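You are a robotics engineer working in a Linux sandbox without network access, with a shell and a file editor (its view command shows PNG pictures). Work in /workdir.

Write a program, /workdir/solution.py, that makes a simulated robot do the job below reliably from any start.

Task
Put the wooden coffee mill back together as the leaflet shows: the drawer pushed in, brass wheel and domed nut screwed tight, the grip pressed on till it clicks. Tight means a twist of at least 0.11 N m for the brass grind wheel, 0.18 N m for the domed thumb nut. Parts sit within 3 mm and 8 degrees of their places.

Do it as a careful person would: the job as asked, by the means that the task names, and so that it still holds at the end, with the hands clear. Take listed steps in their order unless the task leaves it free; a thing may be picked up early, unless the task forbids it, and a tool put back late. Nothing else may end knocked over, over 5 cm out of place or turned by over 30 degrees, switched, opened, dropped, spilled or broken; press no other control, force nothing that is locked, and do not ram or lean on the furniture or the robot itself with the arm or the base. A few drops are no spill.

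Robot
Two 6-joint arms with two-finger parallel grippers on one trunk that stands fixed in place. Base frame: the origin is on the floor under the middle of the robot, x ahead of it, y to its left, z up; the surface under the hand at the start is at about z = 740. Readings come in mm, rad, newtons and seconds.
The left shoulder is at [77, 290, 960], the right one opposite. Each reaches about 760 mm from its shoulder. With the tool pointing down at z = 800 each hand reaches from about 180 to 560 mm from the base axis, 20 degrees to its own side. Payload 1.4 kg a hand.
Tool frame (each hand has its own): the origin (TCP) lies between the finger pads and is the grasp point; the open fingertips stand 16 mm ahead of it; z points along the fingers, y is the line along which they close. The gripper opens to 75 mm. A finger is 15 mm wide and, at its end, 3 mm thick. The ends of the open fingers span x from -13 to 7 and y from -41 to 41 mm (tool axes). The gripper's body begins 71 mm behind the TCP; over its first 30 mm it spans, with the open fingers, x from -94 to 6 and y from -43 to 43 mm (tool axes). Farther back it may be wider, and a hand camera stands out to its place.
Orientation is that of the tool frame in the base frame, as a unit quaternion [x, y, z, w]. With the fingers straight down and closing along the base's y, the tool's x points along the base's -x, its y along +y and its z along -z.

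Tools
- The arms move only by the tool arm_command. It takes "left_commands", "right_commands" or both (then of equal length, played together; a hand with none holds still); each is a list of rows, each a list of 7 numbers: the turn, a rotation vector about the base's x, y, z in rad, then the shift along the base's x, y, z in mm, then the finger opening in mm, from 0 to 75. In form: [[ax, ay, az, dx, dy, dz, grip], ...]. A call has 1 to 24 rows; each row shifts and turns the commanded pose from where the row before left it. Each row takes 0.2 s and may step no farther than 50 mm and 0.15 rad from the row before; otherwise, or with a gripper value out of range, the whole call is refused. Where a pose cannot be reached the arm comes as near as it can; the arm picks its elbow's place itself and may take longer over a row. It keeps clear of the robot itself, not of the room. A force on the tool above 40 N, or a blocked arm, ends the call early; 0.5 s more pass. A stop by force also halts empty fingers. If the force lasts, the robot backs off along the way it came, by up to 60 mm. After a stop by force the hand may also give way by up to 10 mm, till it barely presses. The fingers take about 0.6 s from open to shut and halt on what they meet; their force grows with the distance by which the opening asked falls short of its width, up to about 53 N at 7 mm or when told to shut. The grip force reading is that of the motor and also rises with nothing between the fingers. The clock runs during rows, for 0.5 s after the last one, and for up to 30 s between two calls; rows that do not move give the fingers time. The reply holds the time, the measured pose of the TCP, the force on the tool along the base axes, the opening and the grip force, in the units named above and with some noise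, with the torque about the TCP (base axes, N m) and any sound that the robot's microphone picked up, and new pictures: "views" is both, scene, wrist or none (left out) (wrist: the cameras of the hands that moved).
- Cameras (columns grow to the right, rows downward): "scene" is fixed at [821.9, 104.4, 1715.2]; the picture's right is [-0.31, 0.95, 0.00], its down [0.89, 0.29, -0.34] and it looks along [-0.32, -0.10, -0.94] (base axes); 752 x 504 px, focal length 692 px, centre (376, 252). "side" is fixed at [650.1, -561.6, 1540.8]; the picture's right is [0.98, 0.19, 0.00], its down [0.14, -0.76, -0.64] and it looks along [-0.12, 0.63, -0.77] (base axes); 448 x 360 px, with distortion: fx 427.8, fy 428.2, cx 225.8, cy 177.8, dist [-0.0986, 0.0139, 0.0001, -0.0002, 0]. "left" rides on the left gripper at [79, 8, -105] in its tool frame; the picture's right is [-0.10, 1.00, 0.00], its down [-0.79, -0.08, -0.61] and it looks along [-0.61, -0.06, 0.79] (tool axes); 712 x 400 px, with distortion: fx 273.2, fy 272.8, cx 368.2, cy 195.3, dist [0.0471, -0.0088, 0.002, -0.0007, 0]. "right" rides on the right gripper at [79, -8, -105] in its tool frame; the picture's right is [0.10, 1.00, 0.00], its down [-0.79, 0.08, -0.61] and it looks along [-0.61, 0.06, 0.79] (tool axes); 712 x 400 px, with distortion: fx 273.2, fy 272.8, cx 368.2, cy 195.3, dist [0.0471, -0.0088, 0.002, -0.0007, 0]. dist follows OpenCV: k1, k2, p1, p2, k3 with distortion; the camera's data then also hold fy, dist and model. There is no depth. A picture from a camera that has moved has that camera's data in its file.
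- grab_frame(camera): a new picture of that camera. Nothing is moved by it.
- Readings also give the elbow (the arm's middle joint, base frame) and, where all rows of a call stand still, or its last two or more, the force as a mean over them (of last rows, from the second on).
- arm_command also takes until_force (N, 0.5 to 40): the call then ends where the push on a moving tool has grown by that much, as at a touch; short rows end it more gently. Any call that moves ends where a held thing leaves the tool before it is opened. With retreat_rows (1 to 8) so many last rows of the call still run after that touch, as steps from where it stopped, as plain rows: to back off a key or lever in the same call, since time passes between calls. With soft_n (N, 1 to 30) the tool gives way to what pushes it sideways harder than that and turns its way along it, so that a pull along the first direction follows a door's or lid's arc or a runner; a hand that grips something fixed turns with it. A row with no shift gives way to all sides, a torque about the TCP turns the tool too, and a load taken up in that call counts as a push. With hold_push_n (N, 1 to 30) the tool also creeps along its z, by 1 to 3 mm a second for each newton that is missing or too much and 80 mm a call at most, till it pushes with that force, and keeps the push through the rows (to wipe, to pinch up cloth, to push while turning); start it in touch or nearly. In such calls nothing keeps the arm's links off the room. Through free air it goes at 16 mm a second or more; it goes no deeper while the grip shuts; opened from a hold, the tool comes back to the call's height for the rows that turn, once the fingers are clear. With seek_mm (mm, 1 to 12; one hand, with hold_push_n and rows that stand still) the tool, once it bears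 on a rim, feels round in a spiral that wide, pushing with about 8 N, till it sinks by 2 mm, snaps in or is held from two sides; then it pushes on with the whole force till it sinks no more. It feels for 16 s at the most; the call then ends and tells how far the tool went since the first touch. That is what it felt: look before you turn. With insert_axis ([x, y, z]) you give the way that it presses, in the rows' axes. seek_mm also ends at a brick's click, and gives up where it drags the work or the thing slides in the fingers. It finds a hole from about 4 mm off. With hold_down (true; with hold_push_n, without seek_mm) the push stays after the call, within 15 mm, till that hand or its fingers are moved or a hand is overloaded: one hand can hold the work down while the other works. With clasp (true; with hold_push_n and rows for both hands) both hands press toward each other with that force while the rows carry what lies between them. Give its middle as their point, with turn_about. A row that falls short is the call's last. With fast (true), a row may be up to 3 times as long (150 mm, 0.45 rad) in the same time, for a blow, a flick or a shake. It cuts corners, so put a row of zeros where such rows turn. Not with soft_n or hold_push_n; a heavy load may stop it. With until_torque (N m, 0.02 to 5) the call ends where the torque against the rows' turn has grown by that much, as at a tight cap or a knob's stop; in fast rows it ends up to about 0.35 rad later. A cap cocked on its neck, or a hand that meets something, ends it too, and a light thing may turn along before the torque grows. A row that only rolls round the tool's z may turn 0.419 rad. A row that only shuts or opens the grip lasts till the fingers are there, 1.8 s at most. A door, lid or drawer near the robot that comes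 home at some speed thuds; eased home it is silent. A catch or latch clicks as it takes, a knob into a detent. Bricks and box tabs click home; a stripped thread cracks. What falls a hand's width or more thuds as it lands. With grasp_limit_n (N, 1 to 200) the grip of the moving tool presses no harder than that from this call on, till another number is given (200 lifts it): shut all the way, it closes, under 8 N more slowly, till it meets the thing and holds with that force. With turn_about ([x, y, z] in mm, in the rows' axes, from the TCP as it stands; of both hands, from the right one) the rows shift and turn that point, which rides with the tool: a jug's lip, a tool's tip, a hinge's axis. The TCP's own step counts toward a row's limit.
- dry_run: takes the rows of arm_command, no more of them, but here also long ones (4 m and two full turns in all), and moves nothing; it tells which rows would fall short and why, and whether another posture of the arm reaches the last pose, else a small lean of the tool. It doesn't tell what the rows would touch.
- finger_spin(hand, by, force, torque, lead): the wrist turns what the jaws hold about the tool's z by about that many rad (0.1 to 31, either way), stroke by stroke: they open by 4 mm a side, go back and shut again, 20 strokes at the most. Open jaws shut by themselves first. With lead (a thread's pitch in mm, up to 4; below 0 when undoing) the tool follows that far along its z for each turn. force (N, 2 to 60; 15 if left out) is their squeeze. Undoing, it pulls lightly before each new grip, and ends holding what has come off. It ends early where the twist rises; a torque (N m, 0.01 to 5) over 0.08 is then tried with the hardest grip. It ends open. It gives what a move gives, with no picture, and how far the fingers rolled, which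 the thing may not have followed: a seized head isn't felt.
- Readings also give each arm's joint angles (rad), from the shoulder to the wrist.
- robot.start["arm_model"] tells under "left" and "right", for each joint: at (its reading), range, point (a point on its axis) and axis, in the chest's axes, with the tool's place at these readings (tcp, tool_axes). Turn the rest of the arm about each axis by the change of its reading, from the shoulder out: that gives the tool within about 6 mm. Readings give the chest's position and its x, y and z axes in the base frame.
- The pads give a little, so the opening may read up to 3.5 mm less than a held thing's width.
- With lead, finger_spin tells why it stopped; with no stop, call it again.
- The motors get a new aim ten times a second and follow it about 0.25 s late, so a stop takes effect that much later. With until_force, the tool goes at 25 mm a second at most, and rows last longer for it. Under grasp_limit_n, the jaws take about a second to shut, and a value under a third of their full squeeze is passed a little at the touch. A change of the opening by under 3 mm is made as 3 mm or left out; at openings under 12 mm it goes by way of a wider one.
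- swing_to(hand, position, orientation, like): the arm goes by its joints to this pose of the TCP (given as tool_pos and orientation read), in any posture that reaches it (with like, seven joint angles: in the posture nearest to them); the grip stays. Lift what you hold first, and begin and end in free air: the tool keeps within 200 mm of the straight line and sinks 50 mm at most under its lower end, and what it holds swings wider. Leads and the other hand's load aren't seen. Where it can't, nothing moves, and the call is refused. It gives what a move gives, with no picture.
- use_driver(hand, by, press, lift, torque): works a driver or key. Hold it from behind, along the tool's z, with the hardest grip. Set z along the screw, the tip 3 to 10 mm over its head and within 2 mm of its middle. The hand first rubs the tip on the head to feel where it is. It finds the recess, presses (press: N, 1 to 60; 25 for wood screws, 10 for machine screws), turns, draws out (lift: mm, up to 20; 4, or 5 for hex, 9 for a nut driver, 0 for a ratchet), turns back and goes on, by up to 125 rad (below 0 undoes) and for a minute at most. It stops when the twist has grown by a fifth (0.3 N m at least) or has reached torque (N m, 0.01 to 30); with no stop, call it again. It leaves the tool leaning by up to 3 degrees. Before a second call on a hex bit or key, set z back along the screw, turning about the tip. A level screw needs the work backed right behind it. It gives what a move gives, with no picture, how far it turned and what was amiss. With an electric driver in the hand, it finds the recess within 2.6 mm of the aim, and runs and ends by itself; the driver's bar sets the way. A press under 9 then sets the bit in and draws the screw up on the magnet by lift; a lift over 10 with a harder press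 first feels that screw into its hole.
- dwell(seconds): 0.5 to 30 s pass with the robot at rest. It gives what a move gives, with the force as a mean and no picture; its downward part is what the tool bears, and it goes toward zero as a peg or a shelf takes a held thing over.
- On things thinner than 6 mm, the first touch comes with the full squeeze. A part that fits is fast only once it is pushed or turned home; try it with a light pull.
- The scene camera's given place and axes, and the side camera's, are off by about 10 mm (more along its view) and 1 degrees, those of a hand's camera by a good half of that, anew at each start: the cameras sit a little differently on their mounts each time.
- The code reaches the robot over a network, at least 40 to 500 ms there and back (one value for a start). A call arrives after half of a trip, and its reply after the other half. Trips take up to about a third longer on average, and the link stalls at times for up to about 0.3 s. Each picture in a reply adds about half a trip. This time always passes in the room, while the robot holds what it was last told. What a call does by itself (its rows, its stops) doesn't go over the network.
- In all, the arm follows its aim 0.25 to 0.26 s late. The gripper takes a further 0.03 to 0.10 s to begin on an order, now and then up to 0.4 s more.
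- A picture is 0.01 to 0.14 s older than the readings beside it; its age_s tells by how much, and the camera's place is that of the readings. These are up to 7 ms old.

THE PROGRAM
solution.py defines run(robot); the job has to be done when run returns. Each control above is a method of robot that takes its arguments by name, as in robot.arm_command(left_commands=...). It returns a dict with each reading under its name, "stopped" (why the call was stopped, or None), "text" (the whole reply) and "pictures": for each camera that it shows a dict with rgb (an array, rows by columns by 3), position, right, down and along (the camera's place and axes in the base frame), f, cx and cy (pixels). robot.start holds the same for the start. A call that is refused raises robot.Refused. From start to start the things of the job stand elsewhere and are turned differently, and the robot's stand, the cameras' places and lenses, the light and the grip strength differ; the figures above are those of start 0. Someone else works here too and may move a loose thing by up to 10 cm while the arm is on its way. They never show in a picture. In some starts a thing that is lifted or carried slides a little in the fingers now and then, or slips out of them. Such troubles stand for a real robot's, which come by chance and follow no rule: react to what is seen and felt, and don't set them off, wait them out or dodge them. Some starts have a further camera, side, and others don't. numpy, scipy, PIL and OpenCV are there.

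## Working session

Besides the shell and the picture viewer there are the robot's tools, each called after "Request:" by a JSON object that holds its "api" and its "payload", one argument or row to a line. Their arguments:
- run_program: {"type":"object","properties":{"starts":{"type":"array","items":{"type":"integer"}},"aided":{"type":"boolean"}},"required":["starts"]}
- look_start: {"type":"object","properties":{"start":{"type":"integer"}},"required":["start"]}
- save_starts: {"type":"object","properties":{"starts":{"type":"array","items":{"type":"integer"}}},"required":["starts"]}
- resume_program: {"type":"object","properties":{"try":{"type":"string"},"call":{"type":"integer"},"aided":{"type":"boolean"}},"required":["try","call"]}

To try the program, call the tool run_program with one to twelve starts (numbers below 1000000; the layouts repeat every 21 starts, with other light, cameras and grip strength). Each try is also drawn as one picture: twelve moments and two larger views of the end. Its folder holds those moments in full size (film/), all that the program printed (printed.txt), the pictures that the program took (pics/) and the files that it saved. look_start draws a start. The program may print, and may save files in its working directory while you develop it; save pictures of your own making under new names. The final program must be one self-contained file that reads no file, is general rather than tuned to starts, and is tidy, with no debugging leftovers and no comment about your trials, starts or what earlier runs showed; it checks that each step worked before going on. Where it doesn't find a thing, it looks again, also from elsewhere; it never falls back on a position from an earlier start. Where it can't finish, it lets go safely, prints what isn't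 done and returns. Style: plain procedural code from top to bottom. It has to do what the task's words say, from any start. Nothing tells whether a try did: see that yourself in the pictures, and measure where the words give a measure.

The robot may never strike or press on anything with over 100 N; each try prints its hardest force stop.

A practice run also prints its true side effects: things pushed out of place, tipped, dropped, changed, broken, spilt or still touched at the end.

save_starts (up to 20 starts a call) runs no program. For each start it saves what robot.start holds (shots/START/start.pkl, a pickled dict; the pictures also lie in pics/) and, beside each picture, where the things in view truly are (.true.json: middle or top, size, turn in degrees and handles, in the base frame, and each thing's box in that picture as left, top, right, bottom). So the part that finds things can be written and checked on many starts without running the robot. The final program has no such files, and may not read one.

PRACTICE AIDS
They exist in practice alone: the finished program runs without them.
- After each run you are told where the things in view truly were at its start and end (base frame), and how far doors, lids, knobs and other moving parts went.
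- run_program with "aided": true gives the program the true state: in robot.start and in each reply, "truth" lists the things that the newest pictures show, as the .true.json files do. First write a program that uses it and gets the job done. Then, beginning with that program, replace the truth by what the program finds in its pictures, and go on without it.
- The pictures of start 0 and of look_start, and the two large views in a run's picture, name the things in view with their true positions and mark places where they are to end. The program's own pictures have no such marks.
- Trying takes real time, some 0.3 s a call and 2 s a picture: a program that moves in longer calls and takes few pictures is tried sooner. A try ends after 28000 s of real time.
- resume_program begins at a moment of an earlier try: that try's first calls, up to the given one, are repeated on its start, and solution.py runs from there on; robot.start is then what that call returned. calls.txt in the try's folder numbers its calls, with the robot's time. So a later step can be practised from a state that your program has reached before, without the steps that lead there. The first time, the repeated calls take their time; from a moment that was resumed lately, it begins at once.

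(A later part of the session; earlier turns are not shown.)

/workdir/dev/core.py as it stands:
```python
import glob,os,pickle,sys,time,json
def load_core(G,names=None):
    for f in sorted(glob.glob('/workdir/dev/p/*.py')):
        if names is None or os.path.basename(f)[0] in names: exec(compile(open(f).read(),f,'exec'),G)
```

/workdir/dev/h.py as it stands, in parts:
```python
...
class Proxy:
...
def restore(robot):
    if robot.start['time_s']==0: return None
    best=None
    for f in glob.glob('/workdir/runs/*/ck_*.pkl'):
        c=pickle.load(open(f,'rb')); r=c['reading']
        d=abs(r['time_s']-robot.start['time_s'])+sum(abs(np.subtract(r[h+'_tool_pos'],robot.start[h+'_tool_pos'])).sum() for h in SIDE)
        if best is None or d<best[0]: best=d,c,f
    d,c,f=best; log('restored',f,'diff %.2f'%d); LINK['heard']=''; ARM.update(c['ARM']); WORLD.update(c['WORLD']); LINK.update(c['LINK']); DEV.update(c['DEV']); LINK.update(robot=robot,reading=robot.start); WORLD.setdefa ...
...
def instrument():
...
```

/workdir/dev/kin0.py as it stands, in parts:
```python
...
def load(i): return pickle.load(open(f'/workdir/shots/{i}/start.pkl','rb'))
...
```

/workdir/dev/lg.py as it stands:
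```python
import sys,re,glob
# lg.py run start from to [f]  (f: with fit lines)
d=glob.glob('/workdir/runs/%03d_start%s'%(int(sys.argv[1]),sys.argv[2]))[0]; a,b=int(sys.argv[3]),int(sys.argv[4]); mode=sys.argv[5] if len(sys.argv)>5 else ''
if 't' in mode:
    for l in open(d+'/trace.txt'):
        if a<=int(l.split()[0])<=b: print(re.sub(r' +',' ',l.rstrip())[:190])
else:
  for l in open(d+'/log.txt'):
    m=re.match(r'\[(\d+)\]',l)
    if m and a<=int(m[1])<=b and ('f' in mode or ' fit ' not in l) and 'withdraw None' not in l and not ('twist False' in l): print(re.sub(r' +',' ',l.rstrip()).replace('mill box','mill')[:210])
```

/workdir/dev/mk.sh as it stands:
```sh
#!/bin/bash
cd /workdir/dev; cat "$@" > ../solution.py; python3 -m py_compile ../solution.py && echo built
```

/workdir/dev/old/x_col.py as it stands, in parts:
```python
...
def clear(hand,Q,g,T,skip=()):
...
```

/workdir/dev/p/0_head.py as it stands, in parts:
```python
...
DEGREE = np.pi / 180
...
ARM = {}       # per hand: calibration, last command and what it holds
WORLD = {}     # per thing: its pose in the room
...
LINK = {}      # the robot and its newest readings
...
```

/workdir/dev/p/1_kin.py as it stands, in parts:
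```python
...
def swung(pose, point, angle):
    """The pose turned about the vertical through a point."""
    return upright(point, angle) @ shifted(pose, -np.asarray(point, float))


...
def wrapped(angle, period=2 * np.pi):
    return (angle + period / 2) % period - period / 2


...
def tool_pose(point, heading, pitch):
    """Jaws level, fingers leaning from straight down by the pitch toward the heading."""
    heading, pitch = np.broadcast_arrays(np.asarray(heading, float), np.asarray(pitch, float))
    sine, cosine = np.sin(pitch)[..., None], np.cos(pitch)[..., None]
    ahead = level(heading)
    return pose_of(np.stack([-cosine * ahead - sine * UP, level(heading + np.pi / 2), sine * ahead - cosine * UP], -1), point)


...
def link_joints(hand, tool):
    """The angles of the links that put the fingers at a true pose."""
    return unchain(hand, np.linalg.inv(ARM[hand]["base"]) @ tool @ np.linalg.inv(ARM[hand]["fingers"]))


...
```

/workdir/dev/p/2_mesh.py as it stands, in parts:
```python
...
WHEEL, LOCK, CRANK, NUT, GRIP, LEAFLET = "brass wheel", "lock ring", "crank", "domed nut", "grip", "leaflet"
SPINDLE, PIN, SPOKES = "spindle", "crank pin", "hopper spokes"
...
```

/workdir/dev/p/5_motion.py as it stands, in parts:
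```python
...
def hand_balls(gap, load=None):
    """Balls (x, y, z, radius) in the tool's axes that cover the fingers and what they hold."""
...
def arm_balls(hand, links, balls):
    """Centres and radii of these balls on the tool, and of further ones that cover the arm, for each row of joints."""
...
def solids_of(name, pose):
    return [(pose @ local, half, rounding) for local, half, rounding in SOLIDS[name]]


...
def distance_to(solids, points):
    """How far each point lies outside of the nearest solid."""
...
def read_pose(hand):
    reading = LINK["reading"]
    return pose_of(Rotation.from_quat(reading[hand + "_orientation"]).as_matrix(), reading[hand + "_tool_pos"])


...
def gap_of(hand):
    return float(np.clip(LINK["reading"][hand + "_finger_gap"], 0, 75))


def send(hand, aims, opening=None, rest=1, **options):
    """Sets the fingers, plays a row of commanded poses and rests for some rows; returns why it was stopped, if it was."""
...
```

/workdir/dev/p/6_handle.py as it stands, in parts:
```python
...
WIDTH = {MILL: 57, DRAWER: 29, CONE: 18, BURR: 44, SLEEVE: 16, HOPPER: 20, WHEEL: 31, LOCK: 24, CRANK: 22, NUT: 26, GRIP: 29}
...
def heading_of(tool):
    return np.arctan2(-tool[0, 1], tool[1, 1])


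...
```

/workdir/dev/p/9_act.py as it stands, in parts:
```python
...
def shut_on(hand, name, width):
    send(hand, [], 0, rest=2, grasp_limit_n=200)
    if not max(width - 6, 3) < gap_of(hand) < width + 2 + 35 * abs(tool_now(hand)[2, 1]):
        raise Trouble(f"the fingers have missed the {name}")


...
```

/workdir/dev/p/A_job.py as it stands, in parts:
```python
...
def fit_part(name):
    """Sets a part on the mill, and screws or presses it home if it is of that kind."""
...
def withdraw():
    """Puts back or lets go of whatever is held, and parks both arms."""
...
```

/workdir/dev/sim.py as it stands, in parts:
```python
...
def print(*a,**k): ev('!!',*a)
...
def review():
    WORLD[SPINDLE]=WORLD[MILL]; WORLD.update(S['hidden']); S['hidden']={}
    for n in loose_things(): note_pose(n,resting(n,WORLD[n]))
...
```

```bash
cd /workdir/dev; grep -E "CK (domed|brass)|twist True" ../runs/079_start133/log.txt; python3 lg.py 79 133 560 580 t | grep -E "twist|shut" | tail -8
```

```text
[388]   twist True  
[392]   twist True  
[397] CK brass_wheel call 397 t 950.3 cpu 91
[563]   twist True  
[567]   twist True  
[575] CK domed_nut call 575 t 1454.2 cpu 106
562 shut_on g l 3 t 1430.5 [464.3 -1.2 935.9] hd -22 p 35 lag [ 2.1 -1.4 -0.4] 1.4 F [ 0.7 -1.9 -0.2] gap 24.8 50.7
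563 twist g l 21 t 1432.9 [463.7 -2. 935.7] hd -25 p 35 lag [ 5. -3.6 -0.4] 18.4 F [-0.3 -0.1 2.7] gap 24.8 51.0
566 shut_on g l 3 t 1440.7 [465. -2.3 935.9] hd -3 p 35 lag [ 3.2 -0.8 -0.2] 1.0 F [ 0.5 -1.4 -0.9] gap 24.9 51.1
567 twist g l 21 t 1447.0 [463.7 -2.5 935.6] hd -17 p 35 lag [ 7. -2.4 0.4] 6.9 F [-1.5 1.1 0.3] gap 24.4 48.7
```

Request:
{"api": "resume_program", "payload": {
  "try": "079_start133",
  "call": 575,
  "aided": true
}}

```text
start 133: the program ran to its end; ended at 1529 s after 72 calls; force stops 0; side effects: none; picture: runs/083_start133/film.png
truly, at the start (base frame, mm): table mill box middle [471.0, -4.0, 835.0], turned 103.0 degrees; cone burr middle [550.0, -126.0, 753.0], turned 72.0 degrees; ring burr middle [470.0, -129.0, 750.0], turned 121.0 degrees; white sleeve middle [584.0, -198.0, 751.0], turned 61.0 degrees; green hopper middle [434.0, -252.0, 764.0], turned 94.0 degrees; red lock ring middle [405.0, 160.0, 744.0], turned 79.0 degrees; black crank middle [510.0, 205.0, 751.0], turned 122.0 degrees; grounds tray middle [688.0, -62.0, 759.0], turned 10.0 degrees; brass grind wheel middle [410.0, 109.0, 746.0], turned 76.0 degrees; domed thumb nut middle [622.0, 51.0, 751.0], turned 111.0 degrees; wooden crank grip middle [517.0, 122.0, 759.0], turned 70.0 degrees; leaflet middle [261.0, -620.0, 873.0], turned 90.0 degrees; leaflet middle [269.0, 3.0, 873.0], turned 91.0 degrees; blue clock rim middle [490.0, -415.0, 749.0], turned 90.0 degrees; tide clock case middle [515.0, -620.0, 760.0], turned 90.0 degrees
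truly, at the end (base frame, mm): table mill box middle [469.0, -4.0, 835.0], turned 101.0 degrees; cone burr middle [469.0, -5.0, 838.0], turned 100.0 degrees; ring burr middle [469.0, -4.0, 835.0], turned 117.0 degrees; white sleeve middle [469.0, -5.0, 862.0], turned 106.0 degrees; green hopper middle [469.0, -4.0, 855.0], turned 101.0 degrees; red lock ring middle [469.0, -5.0, 897.0], turned 71.0 degrees; black crank middle [462.0, 33.0, 912.0], turned 101.0 degrees; grounds tray middle [490.0, -1.0, 773.0], turned 100.0 degrees; brass grind wheel middle [469.0, -4.0, 887.0], turned 129.0 degrees; domed thumb nut middle [469.0, -4.0, 928.0], turned 118.0 degrees; wooden crank grip middle [517.0, 122.0, 759.0], turned 70.0 degrees; leaflet middle [260.0, 5.0, 873.0], turned 93.0 degrees; blue clock rim middle [490.0, -415.0, 749.0], turned 90.0 degrees; leaflet middle [261.0, -620.0, 873.0], turned 90.0 degrees; tide clock case middle [515.0, -620.0, 760.0], turned 90.0 degrees; red clock hand middle [634.0, -393.0, 746.0], turned 160.0 degrees
domed nut before (118.0, 101.0)
-1 aim -0.9 motor -0.1 Mz 0.08 
-1 aim -1.6 motor -0.2 Mz 0.16 
-1 aim -2.3 motor -0.5 Mz 0.20 (118.0, 101.0)
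-1 aim -3.0 motor -0.9 Mz 0.23 
-1 aim -3.7 motor -1.7 Mz 0.29 
-1 aim -4.4 motor -2.2 Mz 0.32 (117.0, 101.0)
-1 aim -5.1 motor -2.9 Mz 0.26 
-1 aim -5.8 motor -3.5 Mz 0.30 
-1 aim -6.5 motor -4.2 Mz 0.26 (116.0, 101.0)
+1 aim -5.8 motor -4.3 Mz 0.14 
+1 aim -5.1 motor -4.3 Mz 0.09 
+1 aim -4.4 motor -4.1 Mz 0.05 (116.0, 101.0)
+1 aim -3.7 motor -4.1 Mz -0.03 
+1 aim -3.0 motor -4.0 Mz -0.09 
+1 aim -2.3 motor -3.9 Mz -0.12 (116.0, 101.0)
+1 aim -1.6 motor -3.1 Mz -0.16 
+1 aim -0.9 motor -2.9 Mz -0.17 
+1 aim -0.2 motor -1.8 Mz -0.19 (117.0, 101.0)
+1 aim 0.5 motor -1.1 Mz -0.13 
+1 aim 1.2 motor -0.1 Mz -0.14 
+1 aim 1.9 motor 0.5 Mz -0.13 (117.0, 101.0)
+1 aim 2.6 motor 1.1 Mz -0.11 
+1 aim 3.3 motor 1.9 Mz -0.14 
+1 aim 4.0 motor 2.8 Mz -0.12 (118.0, 101.0)
+1 aim 4.7 motor 3.4 Mz -0.08 
+1 aim 5.4 motor 4.2 Mz -0.08 
+1 aim 6.1 motor 5.4 Mz -0.03 (118.0, 101.0)
+1 aim 6.8 motor 5.9 Mz -0.05 
+1 aim 7.5 motor 6.6 Mz -0.03 
+1 aim 8.2 motor 7.4 Mz -0.01 (118.0, 101.0)
+1 aim 8.9 motor 8.3 Mz -0.10 
+1 aim 9.6 motor 8.5 Mz -0.05 
+1 aim 10.3 motor 9.2 Mz -0.11 (118.0, 101.0)
+1 aim 11.0 motor 9.8 Mz -0.11 
+1 aim 11.7 motor 10.4 Mz -0.16
```

```bash
cd /workdir/dev; cat > t93.py <<'E'
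# how far the leaflet moves in the scene pictures of a run
import glob,cv2,numpy as np,sys,os,json
sift=cv2.SIFT_create(3000)
def feats(f,mask=None):
    g=cv2.imread(f,0); return sift.detectAndCompute(g,mask)
for d in sorted(sum((glob.glob('/workdir/runs/%s_start*'%p) for p in sys.argv[1:]),[])):
    fs=sorted(glob.glob(d+'/pics/*_scene.png'),key=lambda f:int(os.path.basename(f).split('_')[0]))
    if len(fs)<3: continue
    m=np.zeros((504,752),np.uint8); m[:135,230:660]=255
    k0,d0=feats(fs[1],m); out=[]; last=0
    for f in fs[2:]:
        k,de=feats(f,m)
        if de is None: continue
        ms=[a for a,b in cv2.BFMatcher().knnMatch(d0,de,k=2) if a.distance<.6*b.distance]
        if len(ms)<40: continue
        s=np.array([np.subtract(k[a.trainIdx].pt,k0[a.queryIdx].pt) for a in ms]); n=np.linalg.norm(s,axis=1); v=np.percentile(n[n<40],75)
        if abs(v-last)>.7: out.append('%s:%.1f'%(os.path.basename(f).split('_')[0],v)); last=v
    print(os.path.basename(d),len(fs),' '.join(out))
E
python3 t93.py 077 078 079 080; grep -E "CK" ../runs/079_start133/log.txt | cut -c1-40 | tr '\n' ' '; grep -n "NUT:" p/2_mesh.py | cut -c1-250; grep -n "WHEEL:" p/2_mesh.py | cut -c1-250
```

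```text
077_start107 18 
077_start109 18 
077_start110 18 
077_start111 25 
077_start112 20 182:9.9 708:10.9 714:9.8
077_start115 20 155:1.4
077_start116 19 
077_start119 21 
077_start123 21 140:1.6
078_start105 18 489:2.3
078_start106 18 
078_start108 19 
078_start118 19 
078_start120 20 
078_start122 18 
078_start124 18 161:2.6
078_start125 18 
078_start135 19 
079_start126 19 
079_start127 19 
079_start128 19 631:2.0
079_start129 18 
079_start130 18 
079_start131 18 
079_start132 18 
079_start133 18 182:8.7 627:9.6 633:8.5
079_start138 18 136:1.1
080_start219 18 490:0.9
080_start220 20 221:1.3
080_start221 18 
080_start223 18 
080_start224 20 
080_start226 19 
080_start228 21 
080_start229 18 
080_start230 24 297:1.0 339:1.7 375:0.5 505:3.5 536:2.7 662:1.2
[82] CK cal call 82 t 190.0 cpu 56 [154] CK drawer call 154 t 347.3 cpu 70 [188] CK cone_burr call 188 t 406.0 cpu  [226] CK ring_burr call 226 t 475.7 cpu  [263] CK sleeve call 263 t 540.8 cpu 81 [299] CK hopper call 299 t 610.4 cpu 85 [397] CK brass_wheel call 397 t 950.3 cp [431] CK lock_ring call 431 t 1005.6 cpu [464] CK crank call 464 t 1065.7 cpu 99 [575] CK domed_nut call 575 t 1454.2 cpu [618] CK grip call 618 t 1533.6 cpu 112 99:    NUT: model(lathe([(0, 0), (12.8, 0), (12.8, 13.5), (12, 13.5), (9.3, 18.7), (6.2, 20.8), (0, 21.5)])),
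113:    NUT: [post(13, 0, 21.5)], GRIP: [post(11, 0, 21), post(14.5, 21, 37)],
121:WEIGHT = {DRAWER: 0.9, CONE: 0.5, BURR: 0.9, HOPPER: 1.3, WHEEL: 0.6, CRANK: 0.5, NUT: 0.5}
125:          CONE: [(1, 0, 0.28), UP], HOPPER: [(1, 0, -0.48), UP], NUT: [(1, 0, 0), UP], GRIP: [(1, 0, -0.15), UP],
95:    WHEEL: model(ring(5, 15.5, 0, 12.4)),
111:    HOPPER: [post(26, 0, 20), post(42, 25, 49)], WHEEL: [post(16, 0, 12)], LOCK: [post(12, 0, 8)],
121:WEIGHT = {DRAWER: 0.9, CONE: 0.5, BURR: 0.9, HOPPER: 1.3, WHEEL: 0.6, CRANK: 0.5, NUT: 0.5}
```

```bash
cd /workdir/dev; cat > e28.py <<'E'
def run(robot):
    robot=Proxy(robot); done=restore(robot); instrument()
    name=NUT; key='domed thumb nut'
    def yaws(hand):
        out={}
        for cam in ('scene',hand):
            t=robot.grab_frame(camera=cam).get('truth') or []
            t=t.get('things',t) if isinstance(t,dict) else t
            out.update({x['name']:x['yaw'] for x in t})
        return out.get(key),out.get('table mill box'),out.get('black crank')
    levels=[0.1,0.1,0.14,0.18,0.22,0.28,0.28,0.34,0.4,0.5]; S={'k':0}
    def twist2(hand,name):
        shut_on(hand,name,WIDTH[name]); T=levels[S['k']]; h0=heading_of(read_pose(hand)); M0=LINK['reading'][hand+'_torque'][2]; t0=LINK['reading']['time_s']
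        aims=[swung(ARM[hand]['aim'],WORLD[SPINDLE][:3,3],-s*DEGREE) for s in range(1,21)]
        why=send(hand,aims,until_torque=T); r=LINK['reading']; hit='torque' in str(why)
        print('T %.2f hit %d motor %.1f Mz %.2f -> %.2f gap %.1f grip %.0f'%(T,hit,np.degrees(wrapped(heading_of(read_pose(hand))-h0)),M0,r[hand+'_torque'][2],gap_of(hand),r[hand+'_grasp_force']),yaws(hand),str(why)[:110] if hit and S['k']<2 else '')
        S['k']+=hit or S['k']>4
        if S['k']==len(levels): raise KeyboardInterrupt
        return False
    globals()['twist']=twist2
    try: withdraw(); review(); fit_part(NUT)
    except KeyboardInterrupt: pass
E
./mk.sh p/*.py h.py e28.py
```

```text
built
```

```bash
cd /workdir/dev; cat > t94.py <<'E'
import glob,cv2,numpy as np,sys,os,json
sift=cv2.SIFT_create(3000)
d=glob.glob('/workdir/runs/'+sys.argv[1])[0]
fs=sorted(glob.glob(d+'/pics/*_scene.png'),key=lambda f:int(os.path.basename(f).split('_')[0]))
m=np.zeros((504,752),np.uint8); m[:135,230:660]=255
k0,d0=sift.detectAndCompute(cv2.imread(fs[1],0),m)
for f in fs[:10]+sorted(glob.glob(d+'/film/*.png'))[:6]:
    k,de=sift.detectAndCompute(cv2.resize(cv2.imread(f,0),(752,504)),m)
    ms=[a for a,b in cv2.BFMatcher().knnMatch(d0,de,k=2) if a.distance<.6*b.distance]
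    s=np.array([np.subtract(k[a.trainIdx].pt,k0[a.queryIdx].pt) for a in ms]); j=f.replace('.png','.json')
    print(os.path.basename(f),json.load(open(j)).get('time_s') if os.path.exists(j) else '',len(ms),np.median(s,0).round(1) if len(ms) else '')
E
python3 t94.py 079_start133; python3 lg.py 79 133 82 154 t | awk '{print $1,$2,$3,$4,$7,$8,$9,$10,$11,$12,$13,$14,$15,$16,$17,$18,$19,$20,$21,$22,$23,$24,$25,$26}' | grep -v settle | cut -c1-130 | head -40
```

```text
000_scene.png None 179 [-0. -0.]
008_scene.png None 358 [0. 0.]
009_scene.png None 259 [ 0. -0.]
101_scene.png None 262 [-0. -0.]
106_scene.png None 245 [-0.  0.]
141_scene.png None 231 [ 0. -0.]
150_scene.png None 242 [ 0. -0.]
182_scene.png None 150 [ 1.  -6.6]
186_scene.png None 130 [ 1.1 -6.7]
225_scene.png None 143 [ 1.2 -7. ]
00_0s.png  113 [2.1 0. ]
01_42s.png  28 [5.5 0. ]
02_95s.png  75 [-1.1 -0. ]
03_231s.png  80 [ 0.3 -0. ]
04_346s.png  100 [ 0.3 -7.2]
05_485s.png  103 [ 0.3 -7.2]
86 follow travel l 203.6 [425.6 28.9 863.6] hd -37 p 49 lag [ 0.9 -0.3 1.7] 0.3 F [-0.7 0.4 1.2] gap 75.0
88 follow glide l 206.2 [464.3 2. 852.4] hd -37 p 49 lag [1.4 1.2 1.5] 0.4 F [-1.5 0.4 0.2] gap 75.0 0.0
89 follow glide l 208.6 [462.8 1.6 839.8] hd -37 p 49 lag [ 1.9 -0.1 3.4] 0.7 F [-0.9 0.5 0.2] gap 75.0
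91 shut_on g l 210.9 [463.4 1.4 840.3] hd -37 p 49 lag [2.2 1.4 2.5] 0.5 F [-0.6 -0.4 0.9] gap 57.8 54.0
92 follow shift_mill l 215.3 [462. -4.6 840.8] hd -56 p 48 lag [-14.7 29.6 -30.4] 26.1 F [-0.2 -0.1 -2.2] gap 57.8 54.3
93 follow shift_mill l 219.6 [468.1 -16.4 842.3] hd -77 p 50 lag [ -9.1 15.3 -30.4] 6.9 F [ 0.9 -0.7 -5.3] gap
94 follow glide l 221.5 [468.5 -14.5 840.8] hd -77 p 50 lag [ 0.2 1.4 -1.4] 0.8 F [ 2.6 -2.3 -2. ]
96 follow glide l 224.4 [467.8 -15.5 853.2] hd -77 p 50 lag [-1.4 -0.2 -2.9] 0.5 F [-0.5 -0.3 -0.2] gap 74.7 0.0
97 follow glide l 226.6 [457.2 28.8 868.7] hd -77 p 50 lag [ 1.3 -0.8 -2.3] 0.3 F [0.3 0.2 0.1] gap 74.7
99 follow travel l 231.2 [ 390.3 399.9 1021.4] hd 0 p 20 lag [ 1. -1. -1.3] 0.4 F [ 0.8 -0.2 -0.4]
100 follow travel r 234.6 [ 651.2 -223.2 890.9] hd 8 p 41 lag [ -39.4 -125. 80.2] 9.2 F [-3.6 -0.9 -0.4] gap
101 follow travel r 237.8 [690.1 -95.4 814.2] hd 12 p 49 lag [1. 0. 3.3] 0.2 F [ 0.1 -0.3 -0.1] gap 42.0
103 follow glide r 241.5 [688.3 -97.5 777. ] hd 10 p 49 lag [ 2.3 -0.7 5.3] 0.5 F [-0.3 -0.1 -0.2] gap
104 follow glide r 243.9 [688. -97.5 772.7] hd 10 p 49 lag [ 0.8 -1.4 2.9] 0.2 F [-0.7 -1. 0.1] gap 42.0
109 shut_on g r 254.2 [688.9 -96.5 772.5] hd 10 p 50 lag [ 0.3 -0.3 0.7] 0.5 F [ 0.6 -0.1 -0.2] gap
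110 follow glide r 257.4 [688.9 -95.9 813.2] hd 10 p 49 lag [ -3.7 -1.6 -11.1] 1.5 F [-0.2 0.3 -0.6] gap 28.9
111 follow travel r 260.0 [651.3 -87. 842.5] hd 42 p 47 lag [ -4.9 1.3 -10.5] 1.2 F [ 0.9 -0.1 0. ]
112 follow travel r 262.2 [613.8 -88.9 823. ] hd 67 p 50 lag [-0.9 -0.2 -4.3] 0.6 F [ 0.7 0.3 -0.6] gap
113 follow glide r 264.8 [614.6 -89.5 799.5] hd 66 p 50 lag [-0.2 -1.2 -0.2] 0.5 F [-0.5 0.3 -0.5] gap 28.9 54.0
120 follow glide r 272.1 [594.9 -87.6 788.7] hd 64 p 51 lag [-0.6 -3.1 -5.9] 0.6 F [ 1.4 -0.1 -1.3] gap 28.9
121 follow glide r 274.3 [579.7 -79.7 788.1] hd 65 p 51 lag [-2. -2.7 -6.3] 1.0 F [ 0.8 -0.3 -0.9] gap 28.9
122 follow glide r 276.5 [565.4 -72.9 787.6] hd 65 p 51 lag [-1.8 -2.7 -6.6] 1.0 F [ 0.8 0. -0.8] gap 28.9
125 let_go insert_drawer r 278.3 [566.2 -72.5 789.5] hd 65 p 52 lag [-0.8 -2.3 -4.7] 0.4 F [ 1.1 -0.1 -1. ] gap
126 follow glide r 280.1 [566.6 -73.6 820.2] hd 65 p 52 lag [-1.2 -1.1 -4.9] 0.4 F [-0.3 0. -0.2] gap 40.9 0.1
127 follow travel r 284.8 [583.4 -76.4 817.1] hd 75 p 53 lag [0.1 1.1 1.8] 0.6 F [-0.4 -0.4 0.2] gap 0.0 11.3
128 follow travel r 288.0 [591.8 -85.2 813.8] hd 85 p 58 lag [-0.3 0.8 1.7] 0.1 F [-0.6 -0.2 0.9] gap 0.0 12.1
129 follow glide r 290.6 [592.1 -85.7 780.4] hd 85 p 58 lag [1.4 0.3 1.4] 0.4 F [0.2 0.4 0. ] gap 0.0
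131 follow glide r 296.6 [540.7 -63.1 782.1] hd 84 p 58 lag [ 8.4 -3.5 -1.3] 1.5 F [ 0.4 0. -0.1] gap
132 follow glide r 298.8 [552.8 -67.1 785.7] hd 85 p 58 lag [0.7 0.6 3.5] 0.5 F [-0.5 0.9 -0.7] gap 0.0 11.6
133 follow glide r 301.0 [551.7 -68.3 810. ] hd 85 p 58 lag [-1.8 -1. -6.3] 0.9 F [ 0.2 0.2 -0.3] gap
135 follow travel r 306.3 [ 390.8 -399.1 1019. ] hd -0 p 20 lag [ 3. 0.8 -0.9] 0.3 F [ 1.1 0.8
136 follow travel l 312.6 [455.2 29.8 865.1] hd -74 p 49 lag [0.4 2. 3.3] 0.7 F [ 0.5 0.3 -0.3] gap 74.7
138 follow glide l 315.3 [467.9 -15.7 853.1] hd -74 p 49 lag [-0.8 1.1 1.4] 0.3 F [-0.1 -0.1 -0.3] gap 74.7 0.1
139 follow glide l 317.7 [467.3 -14.2 840.4] hd -74 p 49 lag [0.9 0.1 3.7] 0.5 F [ 0.8 -0.4 0.3] gap 74.7
141 shut_on g l 320.1 [468.4 -15.5 839.8] hd -74 p 49 lag [ 1.1 -0.2 3.2] 0.6 F [-0.1 1.1 2.5] gap 57.8
142 follow shift_mill l 323.9 [466.1 -6.4 839.9] hd -56 p 50 lag [-15.8 -16.1 -23.8] 23.7 F [-1. 0.3 0. ] gap 56.4
143 follow shift_mill l 327.5 [466.4 -0.7 840.9] hd -38 p 50 lag [-14.6 -7.2 -21.6] 5.7 F [ 0.8 -1.7 -3.4] gap 56.4
144 follow glide l 329.5 [465.1 -1.9 840.2] hd -38 p 50 lag [-0.8 -1. -0.6] 0.3 F [ 0.5 -0.5 0. ] gap
146 follow shift_mill l 333.9 [459.7 2.3 840.9] hd -25 p 50 lag [ -9.8 -0.9 -17. ] 4.3 F [ 1.8 0.7 -3.2]
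147 follow glide l 335.7 [458.8 1.1 840.2] hd -25 p 50 lag [-0.6 -0.9 -0.6] 0.1 F [ 0.5 -1. -0.9] gap 56.4
```

Request:
{"api": "resume_program", "payload": {
  "try": "079_start133",
  "call": 464,
  "aided": true
}}

```text
start 133: the program ran to its end; ended at 1533 s after 159 calls; force stops 0; side effects: moulin nut is still touched; picture: runs/084_start133/film.png
truly, at the start (base frame, mm): table mill box middle [471.0, -4.0, 835.0], turned 103.0 degrees; cone burr middle [550.0, -126.0, 753.0], turned 72.0 degrees; ring burr middle [470.0, -129.0, 750.0], turned 121.0 degrees; white sleeve middle [584.0, -198.0, 751.0], turned 61.0 degrees; green hopper middle [434.0, -252.0, 764.0], turned 94.0 degrees; red lock ring middle [405.0, 160.0, 744.0], turned 79.0 degrees; black crank middle [510.0, 205.0, 751.0], turned 122.0 degrees; grounds tray middle [688.0, -62.0, 759.0], turned 10.0 degrees; brass grind wheel middle [410.0, 109.0, 746.0], turned 76.0 degrees; domed thumb nut middle [622.0, 51.0, 751.0], turned 111.0 degrees; wooden crank grip middle [517.0, 122.0, 759.0], turned 70.0 degrees; leaflet middle [261.0, -620.0, 873.0], turned 90.0 degrees; leaflet middle [269.0, 3.0, 873.0], turned 91.0 degrees; blue clock rim middle [490.0, -415.0, 749.0], turned 90.0 degrees; tide clock case middle [515.0, -620.0, 760.0], turned 90.0 degrees
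truly, at the end (base frame, mm): table mill box middle [459.0, 4.0, 835.0], turned 89.0 degrees; cone burr middle [459.0, 4.0, 838.0], turned 88.0 degrees; ring burr middle [459.0, 5.0, 835.0], turned 105.0 degrees; white sleeve middle [459.0, 4.0, 862.0], turned 94.0 degrees; green hopper middle [459.0, 5.0, 855.0], turned 89.0 degrees; red lock ring middle [459.0, 4.0, 897.0], turned 58.0 degrees; black crank middle [460.0, 42.0, 912.0], turned 88.0 degrees; grounds tray middle [480.0, 3.0, 773.0], turned 89.0 degrees; brass grind wheel middle [459.0, 4.0, 887.0], turned 117.0 degrees; domed thumb nut middle [459.0, 4.0, 928.0], turned 99.0 degrees; wooden crank grip middle [517.0, 122.0, 759.0], turned 70.0 degrees; leaflet middle [260.0, 5.0, 873.0], turned 93.0 degrees; blue clock rim middle [490.0, -415.0, 749.0], turned 90.0 degrees; leaflet middle [261.0, -620.0, 873.0], turned 90.0 degrees; red clock hand middle [634.0, -393.0, 746.0], turned 160.0 degrees; tide clock case middle [515.0, -620.0, 760.0], turned 90.0 degrees
T 0.10 hit 0 motor -19.9 Mz -0.01 -> 0.01 gap 24.9 grip 51 (47.0, 102.0, 106.0) 
T 0.10 hit 0 motor -19.4 Mz 0.01 -> 0.02 gap 24.9 grip 53 (-12.0, 101.0, 105.0) 
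T 0.10 hit 0 motor -20.2 Mz 0.06 -> 0.04 gap 25.1 grip 51 (-72.0, 101.0, 104.0) 
T 0.10 hit 0 motor -20.0 Mz -0.04 -> 0.04 gap 24.9 grip 51 (-132.0, 101.0, 103.0) 
T 0.10 hit 0 motor -20.0 Mz 0.04 -> 0.04 gap 24.9 grip 52 (169.0, 101.0, 102.0) 
T 0.10 hit 1 motor -9.5 Mz 0.10 -> -0.02 gap 24.4 grip 50 (136.0, 101.0, 101.0) stopped in row 11 (left hand): the torque grew by the amount asked; the commanded pose is now the measured one
T 0.10 hit 1 motor -0.9 Mz -0.05 -> -0.06 gap 24.6 grip 52 (136.0, 101.0, 101.0) stopped in row 3 (left hand): the torque grew by the amount asked; the commanded pose is now the measured one
T 0.14 hit 1 motor -3.6 Mz -0.01 -> 0.02 gap 24.4 grip 49 (134.0, 101.0, 101.0) 
T 0.18 hit 1 motor -5.4 Mz -0.01 -> -0.03 gap 24.3 grip 51 (134.0, 101.0, 101.0) 
T 0.22 hit 1 motor -6.3 Mz 0.04 -> 0.07 gap 24.4 grip 48 (132.0, 101.0, 101.0) 
T 0.28 hit 1 motor -14.4 Mz 0.06 -> -0.07 gap 24.4 grip 49 (124.0, 100.0, 100.0) 
T 0.28 hit 1 motor -2.8 Mz 0.07 -> 0.07 gap 24.9 grip 51 (122.0, 100.0, 100.0) 
T 0.34 hit 1 motor -3.2 Mz 0.09 -> 0.06 gap 24.9 grip 50 (119.0, 100.0, 100.0) 
T 0.40 hit 0 motor -20.1 Mz 0.13 -> 0.08 gap 24.8 grip 51 (113.0, 98.0, 97.0) 
T 0.50 hit 0 motor -18.5 Mz 0.11 -> 0.44 gap 24.8 grip 53 (99.0, 89.0, 88.0)
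```

```bash
cd /workdir/dev; python3 lg.py 79 133 146 153 t | cut -c1-140; cat > t95.py <<'E'
# least clearance from the arm to the leaflet at the end of each call of a run, and on straight joins for glides
from lay import *; load_core(globals())
import re
for d in sorted(sum((glob.glob('/workdir/runs/%s*'%p) for p in sys.argv[1:]),[])):
    if not os.path.exists(d+'/ck_cal.pkl'): continue
    c=pickle.load(open(d+'/ck_cal.pkl','rb')); ARM.clear(); ARM.update(c['ARM']); LINK['reading']=c['reading']; S=solids_of(LEAFLET,c['WORLD'][LEAFLET]); out=[]
    for l in open(d+'/trace.txt'):
        m=re.match(r'(\d+) (\S+) (\S+) ([lr]) \d+ t \S+ \[([^\]]*)\] hd (\S+) p (\S+) lag',l)
        if not m or int(m[1])<83: continue
        hand='left' if m[4]=='l' else 'right'; tool=tool_pose(np.array(m[5].split(),float),float(m[6])*DEGREE,float(m[7])*DEGREE)
        cen,rad=arm_balls(hand,link_joints(hand,tool)[None],hand_balls(75)); g=distance_to(S,cen)[0]-rad
        if g.min()<1: out.append('%s:%s%s:%.0f'%(m[1],m[3][:6],m[4],g.min()))
    sys.stdout.write(os.path.basename(d)+' '+' '.join(out[:9])+'\n')
E
sed -i '2a import os' t95.py; python3 t95.py 077_ 078_ 079_
```

```text
146 follow shift_mill l 16 t 333.9 [459.7 2.3 840.9] hd -25 p 50 lag [ -9.8 -0.9 -17. ] 4.3 F [ 1.8 0.7 -3.2] gap 56.4 47.1
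147 follow glide l 6 t 335.7 [458.8 1.1 840.2] hd -25 p 50 lag [-0.6 -0.9 -0.6] 0.1 F [ 0.5 -1. -0.9] gap 56.4 47.0
149 follow glide l 8 t 338.7 [459.2 1.3 850.4] hd -25 p 49 lag [-0.6 0.7 -4.9] 0.9 F [ 0.2 -0.7 -1.2] gap 75.0 0.1
150 follow glide l 8 t 340.9 [420. 21. 870.4] hd -25 p 50 lag [ 3.2 -0.9 2.6] 0.6 F [0.3 0. 0.9] gap 75.0 0.2
152 follow travel l 18 t 345.6 [ 389.7 398.5 1019. ] hd -0 p 20 lag [-0.1 -1.1 -3.7] 0.4 F [0.9 0.1 0.5] gap 75.0 0.1
077_start107 
077_start109 
077_start110 
077_start111 
077_start112 149:glidel:-6
077_start115 336:glidel:0
077_start116 
077_start119 
077_start123 100:glider:-2
078_start105 409:travell:-5 411:glidel:-3 412:glidel:-2 413:gl:-2 414:gl:-2 415:gl:-2 416:gl:-2 417:gl:-1 418:glidel:-5
078_start106 
078_start108 350:glidel:-2 351:glidel:-3 352:gl:-3
078_start118 
078_start120 
078_start122 
078_start124 89:gl:1 93:gl:1 116:glider:-4
078_start125 
078_start135 218:glider:0 219:glider:0 220:gr:0
079_start126 435:travell:-1 442:glidel:-1
079_start127 
079_start128 
079_start129 386:glidel:-2 387:glidel:-2 388:gl:-1
079_start130 
079_start131 
079_start132 
079_start133 104:glider:1 106:gr:0 107:gr:0 108:gr:0 109:gr:1 150:glidel:-6
079_start138 
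```

```bash
cd /workdir/dev; ls; grep -n "def shift_mill" -A70 p/9_act.py
```

```text
cal4.pkl
core.py
crop.py
e1.py
e10.py
e11.py
e12.py
e13.py
e14.py
e15.py
e16.py
e17.py
e18.py
e19.py
e20.py
e21.py
e22.py
e23.py
e24.py
e25.py
e26.py
e27.py
e28.py
e30.py
e5.py
e6.py
e7.py
e8.py
e9.py
ed.py
fake.py
geo5.py
h.py
kin0.py
lay.py
lay2.py
lay3.py
lay4.py
lg.py
maps.py
mk.sh
o0.txt
o1.txt
o2.txt
old
p
p_bak47
p_bak50
p_bak53
p_bak54
p_bak57
p_bak58
p_bak65
p_bak72
p_bak76
p_bak77
p_bak79
par.sh
plot.py
pure_080.py
seed.py
sim.py
t10.py
t11.py
t12.py
t13.py
t14.py
t15.py
t16.py
t17.py
t18.py
t19.py
t2.py
t20.py
t21.py
t22.py
t23.py
t24.py
t25.py
t26.py
t27.py
t28.py
t29.py
t30.py
t31.py
t32.py
t33.py
t34.py
t35.py
t36.py
t37.py
t4.py
t5.py
t50.py
t51.py
t52.py
t53.py
t54.py
t55.py
t56.py
t57.py
t58.py
t59.py
t6.py
t60.py
t61.py
t62.py
t63.py
t64.py
t65.py
t66.py
t67.py
t68.py
t69.py
t7.py
t70.py
t71.py
t72.py
t73.py
t74.py
t75.py
t76.py
t77.py
t78.py
t79.py
t8.py
t80.py
t81.py
t82.py
t83.py
t84.py
t85.py
t86.py
t87.py
t88.py
t89.py
t9.py
t90.py
t91.py
t92.py
t93.py
t94.py
t95.py
tile.py
tmp_watch.py
unused.py
x.py
144:def shift_mill(goal):
145-    """Takes the mill by its collar and slides it to a new pose, so gently that the drawer is not shaken out."""
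146-    choices, flat, solids = [], PITCHES > 46 * DEGREE, solids_but(MILL, *MOUNTED)
147-    tools = np.array([grasp_pose(MILL, pose, HEADINGS[flat], PITCHES[flat]) for pose in (WORLD[MILL], goal)])
148-    for hand in SIDE:
149-        room = np.min([room_for(hand, shifted(tools, lift * UP), hand_balls(72), solids, False) for lift in (0, 30)], axis=(0, 1))
150-        bends = (link_joints(hand, tools)[..., 4:] ** 2).sum((0, 2))
151-        merit = np.minimum(room, 25) - 8 * bends + 75 * tools[0, :, 2, 0] - 1000 * (room < 3)
152-        choices.append((merit.max(), hand, tools[0, merit.argmax()]))
153-    merit, hand, tool = max(choices, key=lambda choice: choice[0])
154-    if merit < -500:
155-        raise Trouble("no hand can slide the mill")
156-    hold = np.linalg.inv(tool) @ WORLD[MILL]
157-    travel(hand, shifted(tool, 25 * UP - 45 * level(heading_of(tool))), opening=75, rest=2)
158-    confirm([look(hand)], MILL)
159-    tool = WORLD[MILL] @ np.linalg.inv(hold)
160-    glide(hand, shifted(tool, 12 * UP))
161-    glide(hand, tool, 3)
162-    settle(hand, tool, 1.0, 0.8, 4)
163-    shut_on(hand, MILL, WIDTH[MILL])
164-    for _ in range(3):
165-        hold = np.linalg.inv(tool_now(hand)) @ WORLD[MILL]
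166-        if mill_is_at(goal) or room_for(hand, goal @ np.linalg.inv(hold), hand_balls(72), solids) < 3:
167-            break
168-        move = step_between(WORLD[MILL], goal) * [1, 1, 0, 0, 0, 55]
169-        rubbing = move / np.linalg.norm(move) * [5, 5, 0, 0, 0, 0.33]
170-        follow(hand, between(tool_now(hand), goal @ np.linalg.inv(hold)), 1.5, push=rubbing + np.r_[4 * UP, 0, 0, 0])
171-        glide(hand, tool_now(hand), rest=2)
172-        note_pose(MILL, tool_now(hand) @ hold)
173-        confirm([look(hand)], MILL)
174-    glide(hand, shifted(tool_now(hand), 12 * UP), 5, opening=75)
175-    glide(hand, shifted(tool_now(hand), 18 * UP - 45 * level(heading_of(tool_now(hand)))), rest=2)
176-    confirm([look(hand)], MILL)
177-    park(hand)
178-
179-
180-# ---------------------------------------------------------------- the drawer
181-
182-def drawn_out():
183-    return (np.linalg.inv(WORLD[DRAWER]) @ drawer_pose(WORLD[MILL], 0))[1, 3]
184-
185-
186-def inspect_drawer():
187-    """Finds from the side and from above where the mill is, and the drawer in the fingers; returns whether it did."""
188-    views = [look("right"), {**look("scene"), "slack": SCENE_SLACK / 6}]
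189-    if not refit(views, {MILL: NEARBY, DRAWER: IN_HAND}):
190-        return False
191-    ARM["right"]["load"] = DRAWER, np.linalg.inv(tool_now("right")) @ WORLD[DRAWER]
192-    return True
193-
194-
195-def insert_drawer():
196-    """Takes the drawer with the right hand, rests its back on the mill's foot and slides it half way in."""
197-    pitches = PITCHES[:, 0]
198-    tools = np.array([grasp_pose(DRAWER, drawer_pose(WORLD[MILL], out, lift), 0, pitches) for out, lift in DRAWER_WAY])
199-    room = room_for("right", tools, hand_balls(WIDTH[DRAWER] + 12), solids_but(DRAWER), False).min(0)
200-    ease = np.minimum(ease_of("right", DRAWER, WORLD[DRAWER])[:, 0], 100 + 3 * np.minimum(room, 12) - 1000 * (room < 0))
201-    if ease.max() < 0:
202-        raise Trouble("there is no room to put the drawer in")
203-    take("right", DRAWER, grasp_pose(DRAWER, WORLD[DRAWER], 0, pitches[ease.argmax()]), WIDTH[DRAWER])
204-    travel("right", tool_for("right", drawer_pose(WORLD[MILL], 98, 35)), 20)
205-    # The wrist yields so that a push swings the drawer's back outward: it finds the slot best from the near side.
206-    for aside in (-1, -2.5, -4, 0.5):
207-        glide("right", tool_for("right", drawer_pose(WORLD[MILL], 98, 12)), 6, rest=2)
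208-        if not inspect_drawer():
209-            raise Trouble("the drawer and its slot are not seen")
210-        slot = WORLD[MILL] @ upright([aside, 0, 0])
211-        settle("right", tool_for("right", drawer_pose(slot, 91, 6)), 1.5, 2.0, 2)
212-        settle("right", tool_for("right", drawer_pose(slot, 89, 2)), 0.8, 1.2, 4)
213-        for out in (78, 62, 46):
214-            glide("right", tool_for("right", drawer_pose(slot if out > 70 else WORLD[MILL], out, 2)), 4)
```

```bash
cd /workdir/dev; grep -n "def room_for" -B2 -A45 p/*.py; cat par.sh; cat mk.sh
```

```text
p/5_motion.py-65-
p/5_motion.py-66-
p/5_motion.py:67:def room_for(hand, tools, balls, solids, both=True):
p/5_motion.py-68-    """The clearance at true tool poses, of any array shape; -100 out of reach, and near a posture that has just failed."""
p/5_motion.py-69-    links = link_joints(hand, tools.reshape(-1, 4, 4))
p/5_motion.py-70-    left = range_left(hand, links) * (abs(links - ARM[hand]["avoid"]).max(1) > 0.15)
p/5_motion.py-71-    room, within = np.full(len(links), -100.0), np.where(left > 0)[0]
p/5_motion.py-72-    for part in np.array_split(within, len(within) // 400 + 1):
p/5_motion.py-73-        if len(part):
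p/5_motion.py-74-            room[part] = np.minimum(clearance(hand, links[part], balls, solids, both), 4 + 200 * left[part])
p/5_motion.py-75-    return room.reshape(tools.shape[:-2])
p/5_motion.py-76-
p/5_motion.py-77-
p/5_motion.py-78-def route(hand, goal, margin, gap):
p/5_motion.py-79-    """Corners of a way in joint space from where the arm is to the goal's joints."""
p/5_motion.py-80-    arm = ARM[hand]
p/5_motion.py-81-    balls, solids = hand_balls(gap, arm["load"]), solids_but(*(arm["load"] or ())[:1])
p/5_motion.py-82-    start = link_joints(hand, tool_now(hand))
p/5_motion.py-83-    ends = np.array([start, goal])
p/5_motion.py-84-    end_room = np.minimum(clearance(hand, ends, balls, solids), margin) - 1
p/5_motion.py-85-
p/5_motion.py-86-    def passable(a, b):
p/5_motion.py-87-        links = a + (b - a) * np.linspace(1, 0, int(abs(b - a).max() / 0.025) + 2)[:, None]
p/5_motion.py-88-        needed = np.minimum((end_room + 50 * abs(links[:, None] - ends).max(2)).min(1), margin)
p/5_motion.py-89-        return all((clearance(hand, links[part], balls, solids) >= needed[part]).all() for part in (slice(0, None, 9), slice(None)))
p/5_motion.py-90-
p/5_motion.py-91-    trees, way = ([[start]], [[goal]]), [start, goal] if passable(start, goal) else None
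p/5_motion.py-92-    for turn in range(3000):
p/5_motion.py-93-        if way:
p/5_motion.py-94-            break
p/5_motion.py-95-        near, far = trees[turn % 2], trees[1 - turn % 2]
p/5_motion.py-96-        wander = RANDOM.uniform(0.2, 1) ** 2 * (0.3 + turn / 600)
p/5_motion.py-97-        corner = near[RANDOM.integers(len(near))][-1] + wander * RANDOM.normal([0, -0.6, 0, 0, 0, 0], [0.5, 1, 1, 1, 0.6, 0.6])
p/5_motion.py-98-        branch = min(near, key=lambda path: abs(path[-1] - corner).sum())
p/5_motion.py-99-        if range_left(hand, corner) > 0 and chain(hand, corner)[0][2, 3] < 1200 and passable(branch[-1], corner):
p/5_motion.py-100-            near.append(branch + [corner])
p/5_motion.py-101-            for other in sorted(far, key=lambda path: abs(path[-1] - corner).sum())[:2]:
p/5_motion.py-102-                if not way and passable(corner, other[-1]):
p/5_motion.py-103-                    way = (near[-1] + other[::-1])[::1 - 2 * (turn % 2)]
p/5_motion.py-104-    if not way:
p/5_motion.py-105-        raise Trouble(f"the {hand} arm finds no free way")
p/5_motion.py-106-    corners = way[:1]
p/5_motion.py-107-    while len(way) > 1:
p/5_motion.py-108-        way = way[next(k for k in range(len(way) - 1, 0, -1) if k == 1 or passable(way[0], way[k])):]
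p/5_motion.py-109-        corners.append(way[0])
p/5_motion.py-110-    for k, share in ((k, share) for share in (0.6, 0.4, 0.4, 0.2, 0.2) for k in range(1, len(corners) - 1)):
p/5_motion.py-111-        pulled = corners[k] + share * ((corners[k - 1] + corners[k + 1]) / 2 - corners[k])
p/5_motion.py-112-        if passable(corners[k - 1], pulled) and passable(corners[k + 1], pulled):
#!/bin/bash
# par.sh from to mode
export OMP_NUM_THREADS=1 OPENBLAS_NUM_THREADS=1
m=$(( ($1+$2)/2 )); python3 sim.py $1 $m $3 > /tmp/o0.txt 2>&1 & python3 sim.py $m $2 $3 > /tmp/o1.txt 2>&1; wait; cat /tmp/o0.txt /tmp/o1.txt > /tmp/o_$3.txt
grep -vE "OK [0-9]+s puts [0-2] $" /tmp/o_$3.txt; echo "$(grep -c ' OK ' /tmp/o_$3.txt) of $(grep -cE ' (OK|FAIL) ' /tmp/o_$3.txt)"
#!/bin/bash
cd /workdir/dev; cat "$@" > ../solution.py; python3 -m py_compile ../solution.py && echo built
```

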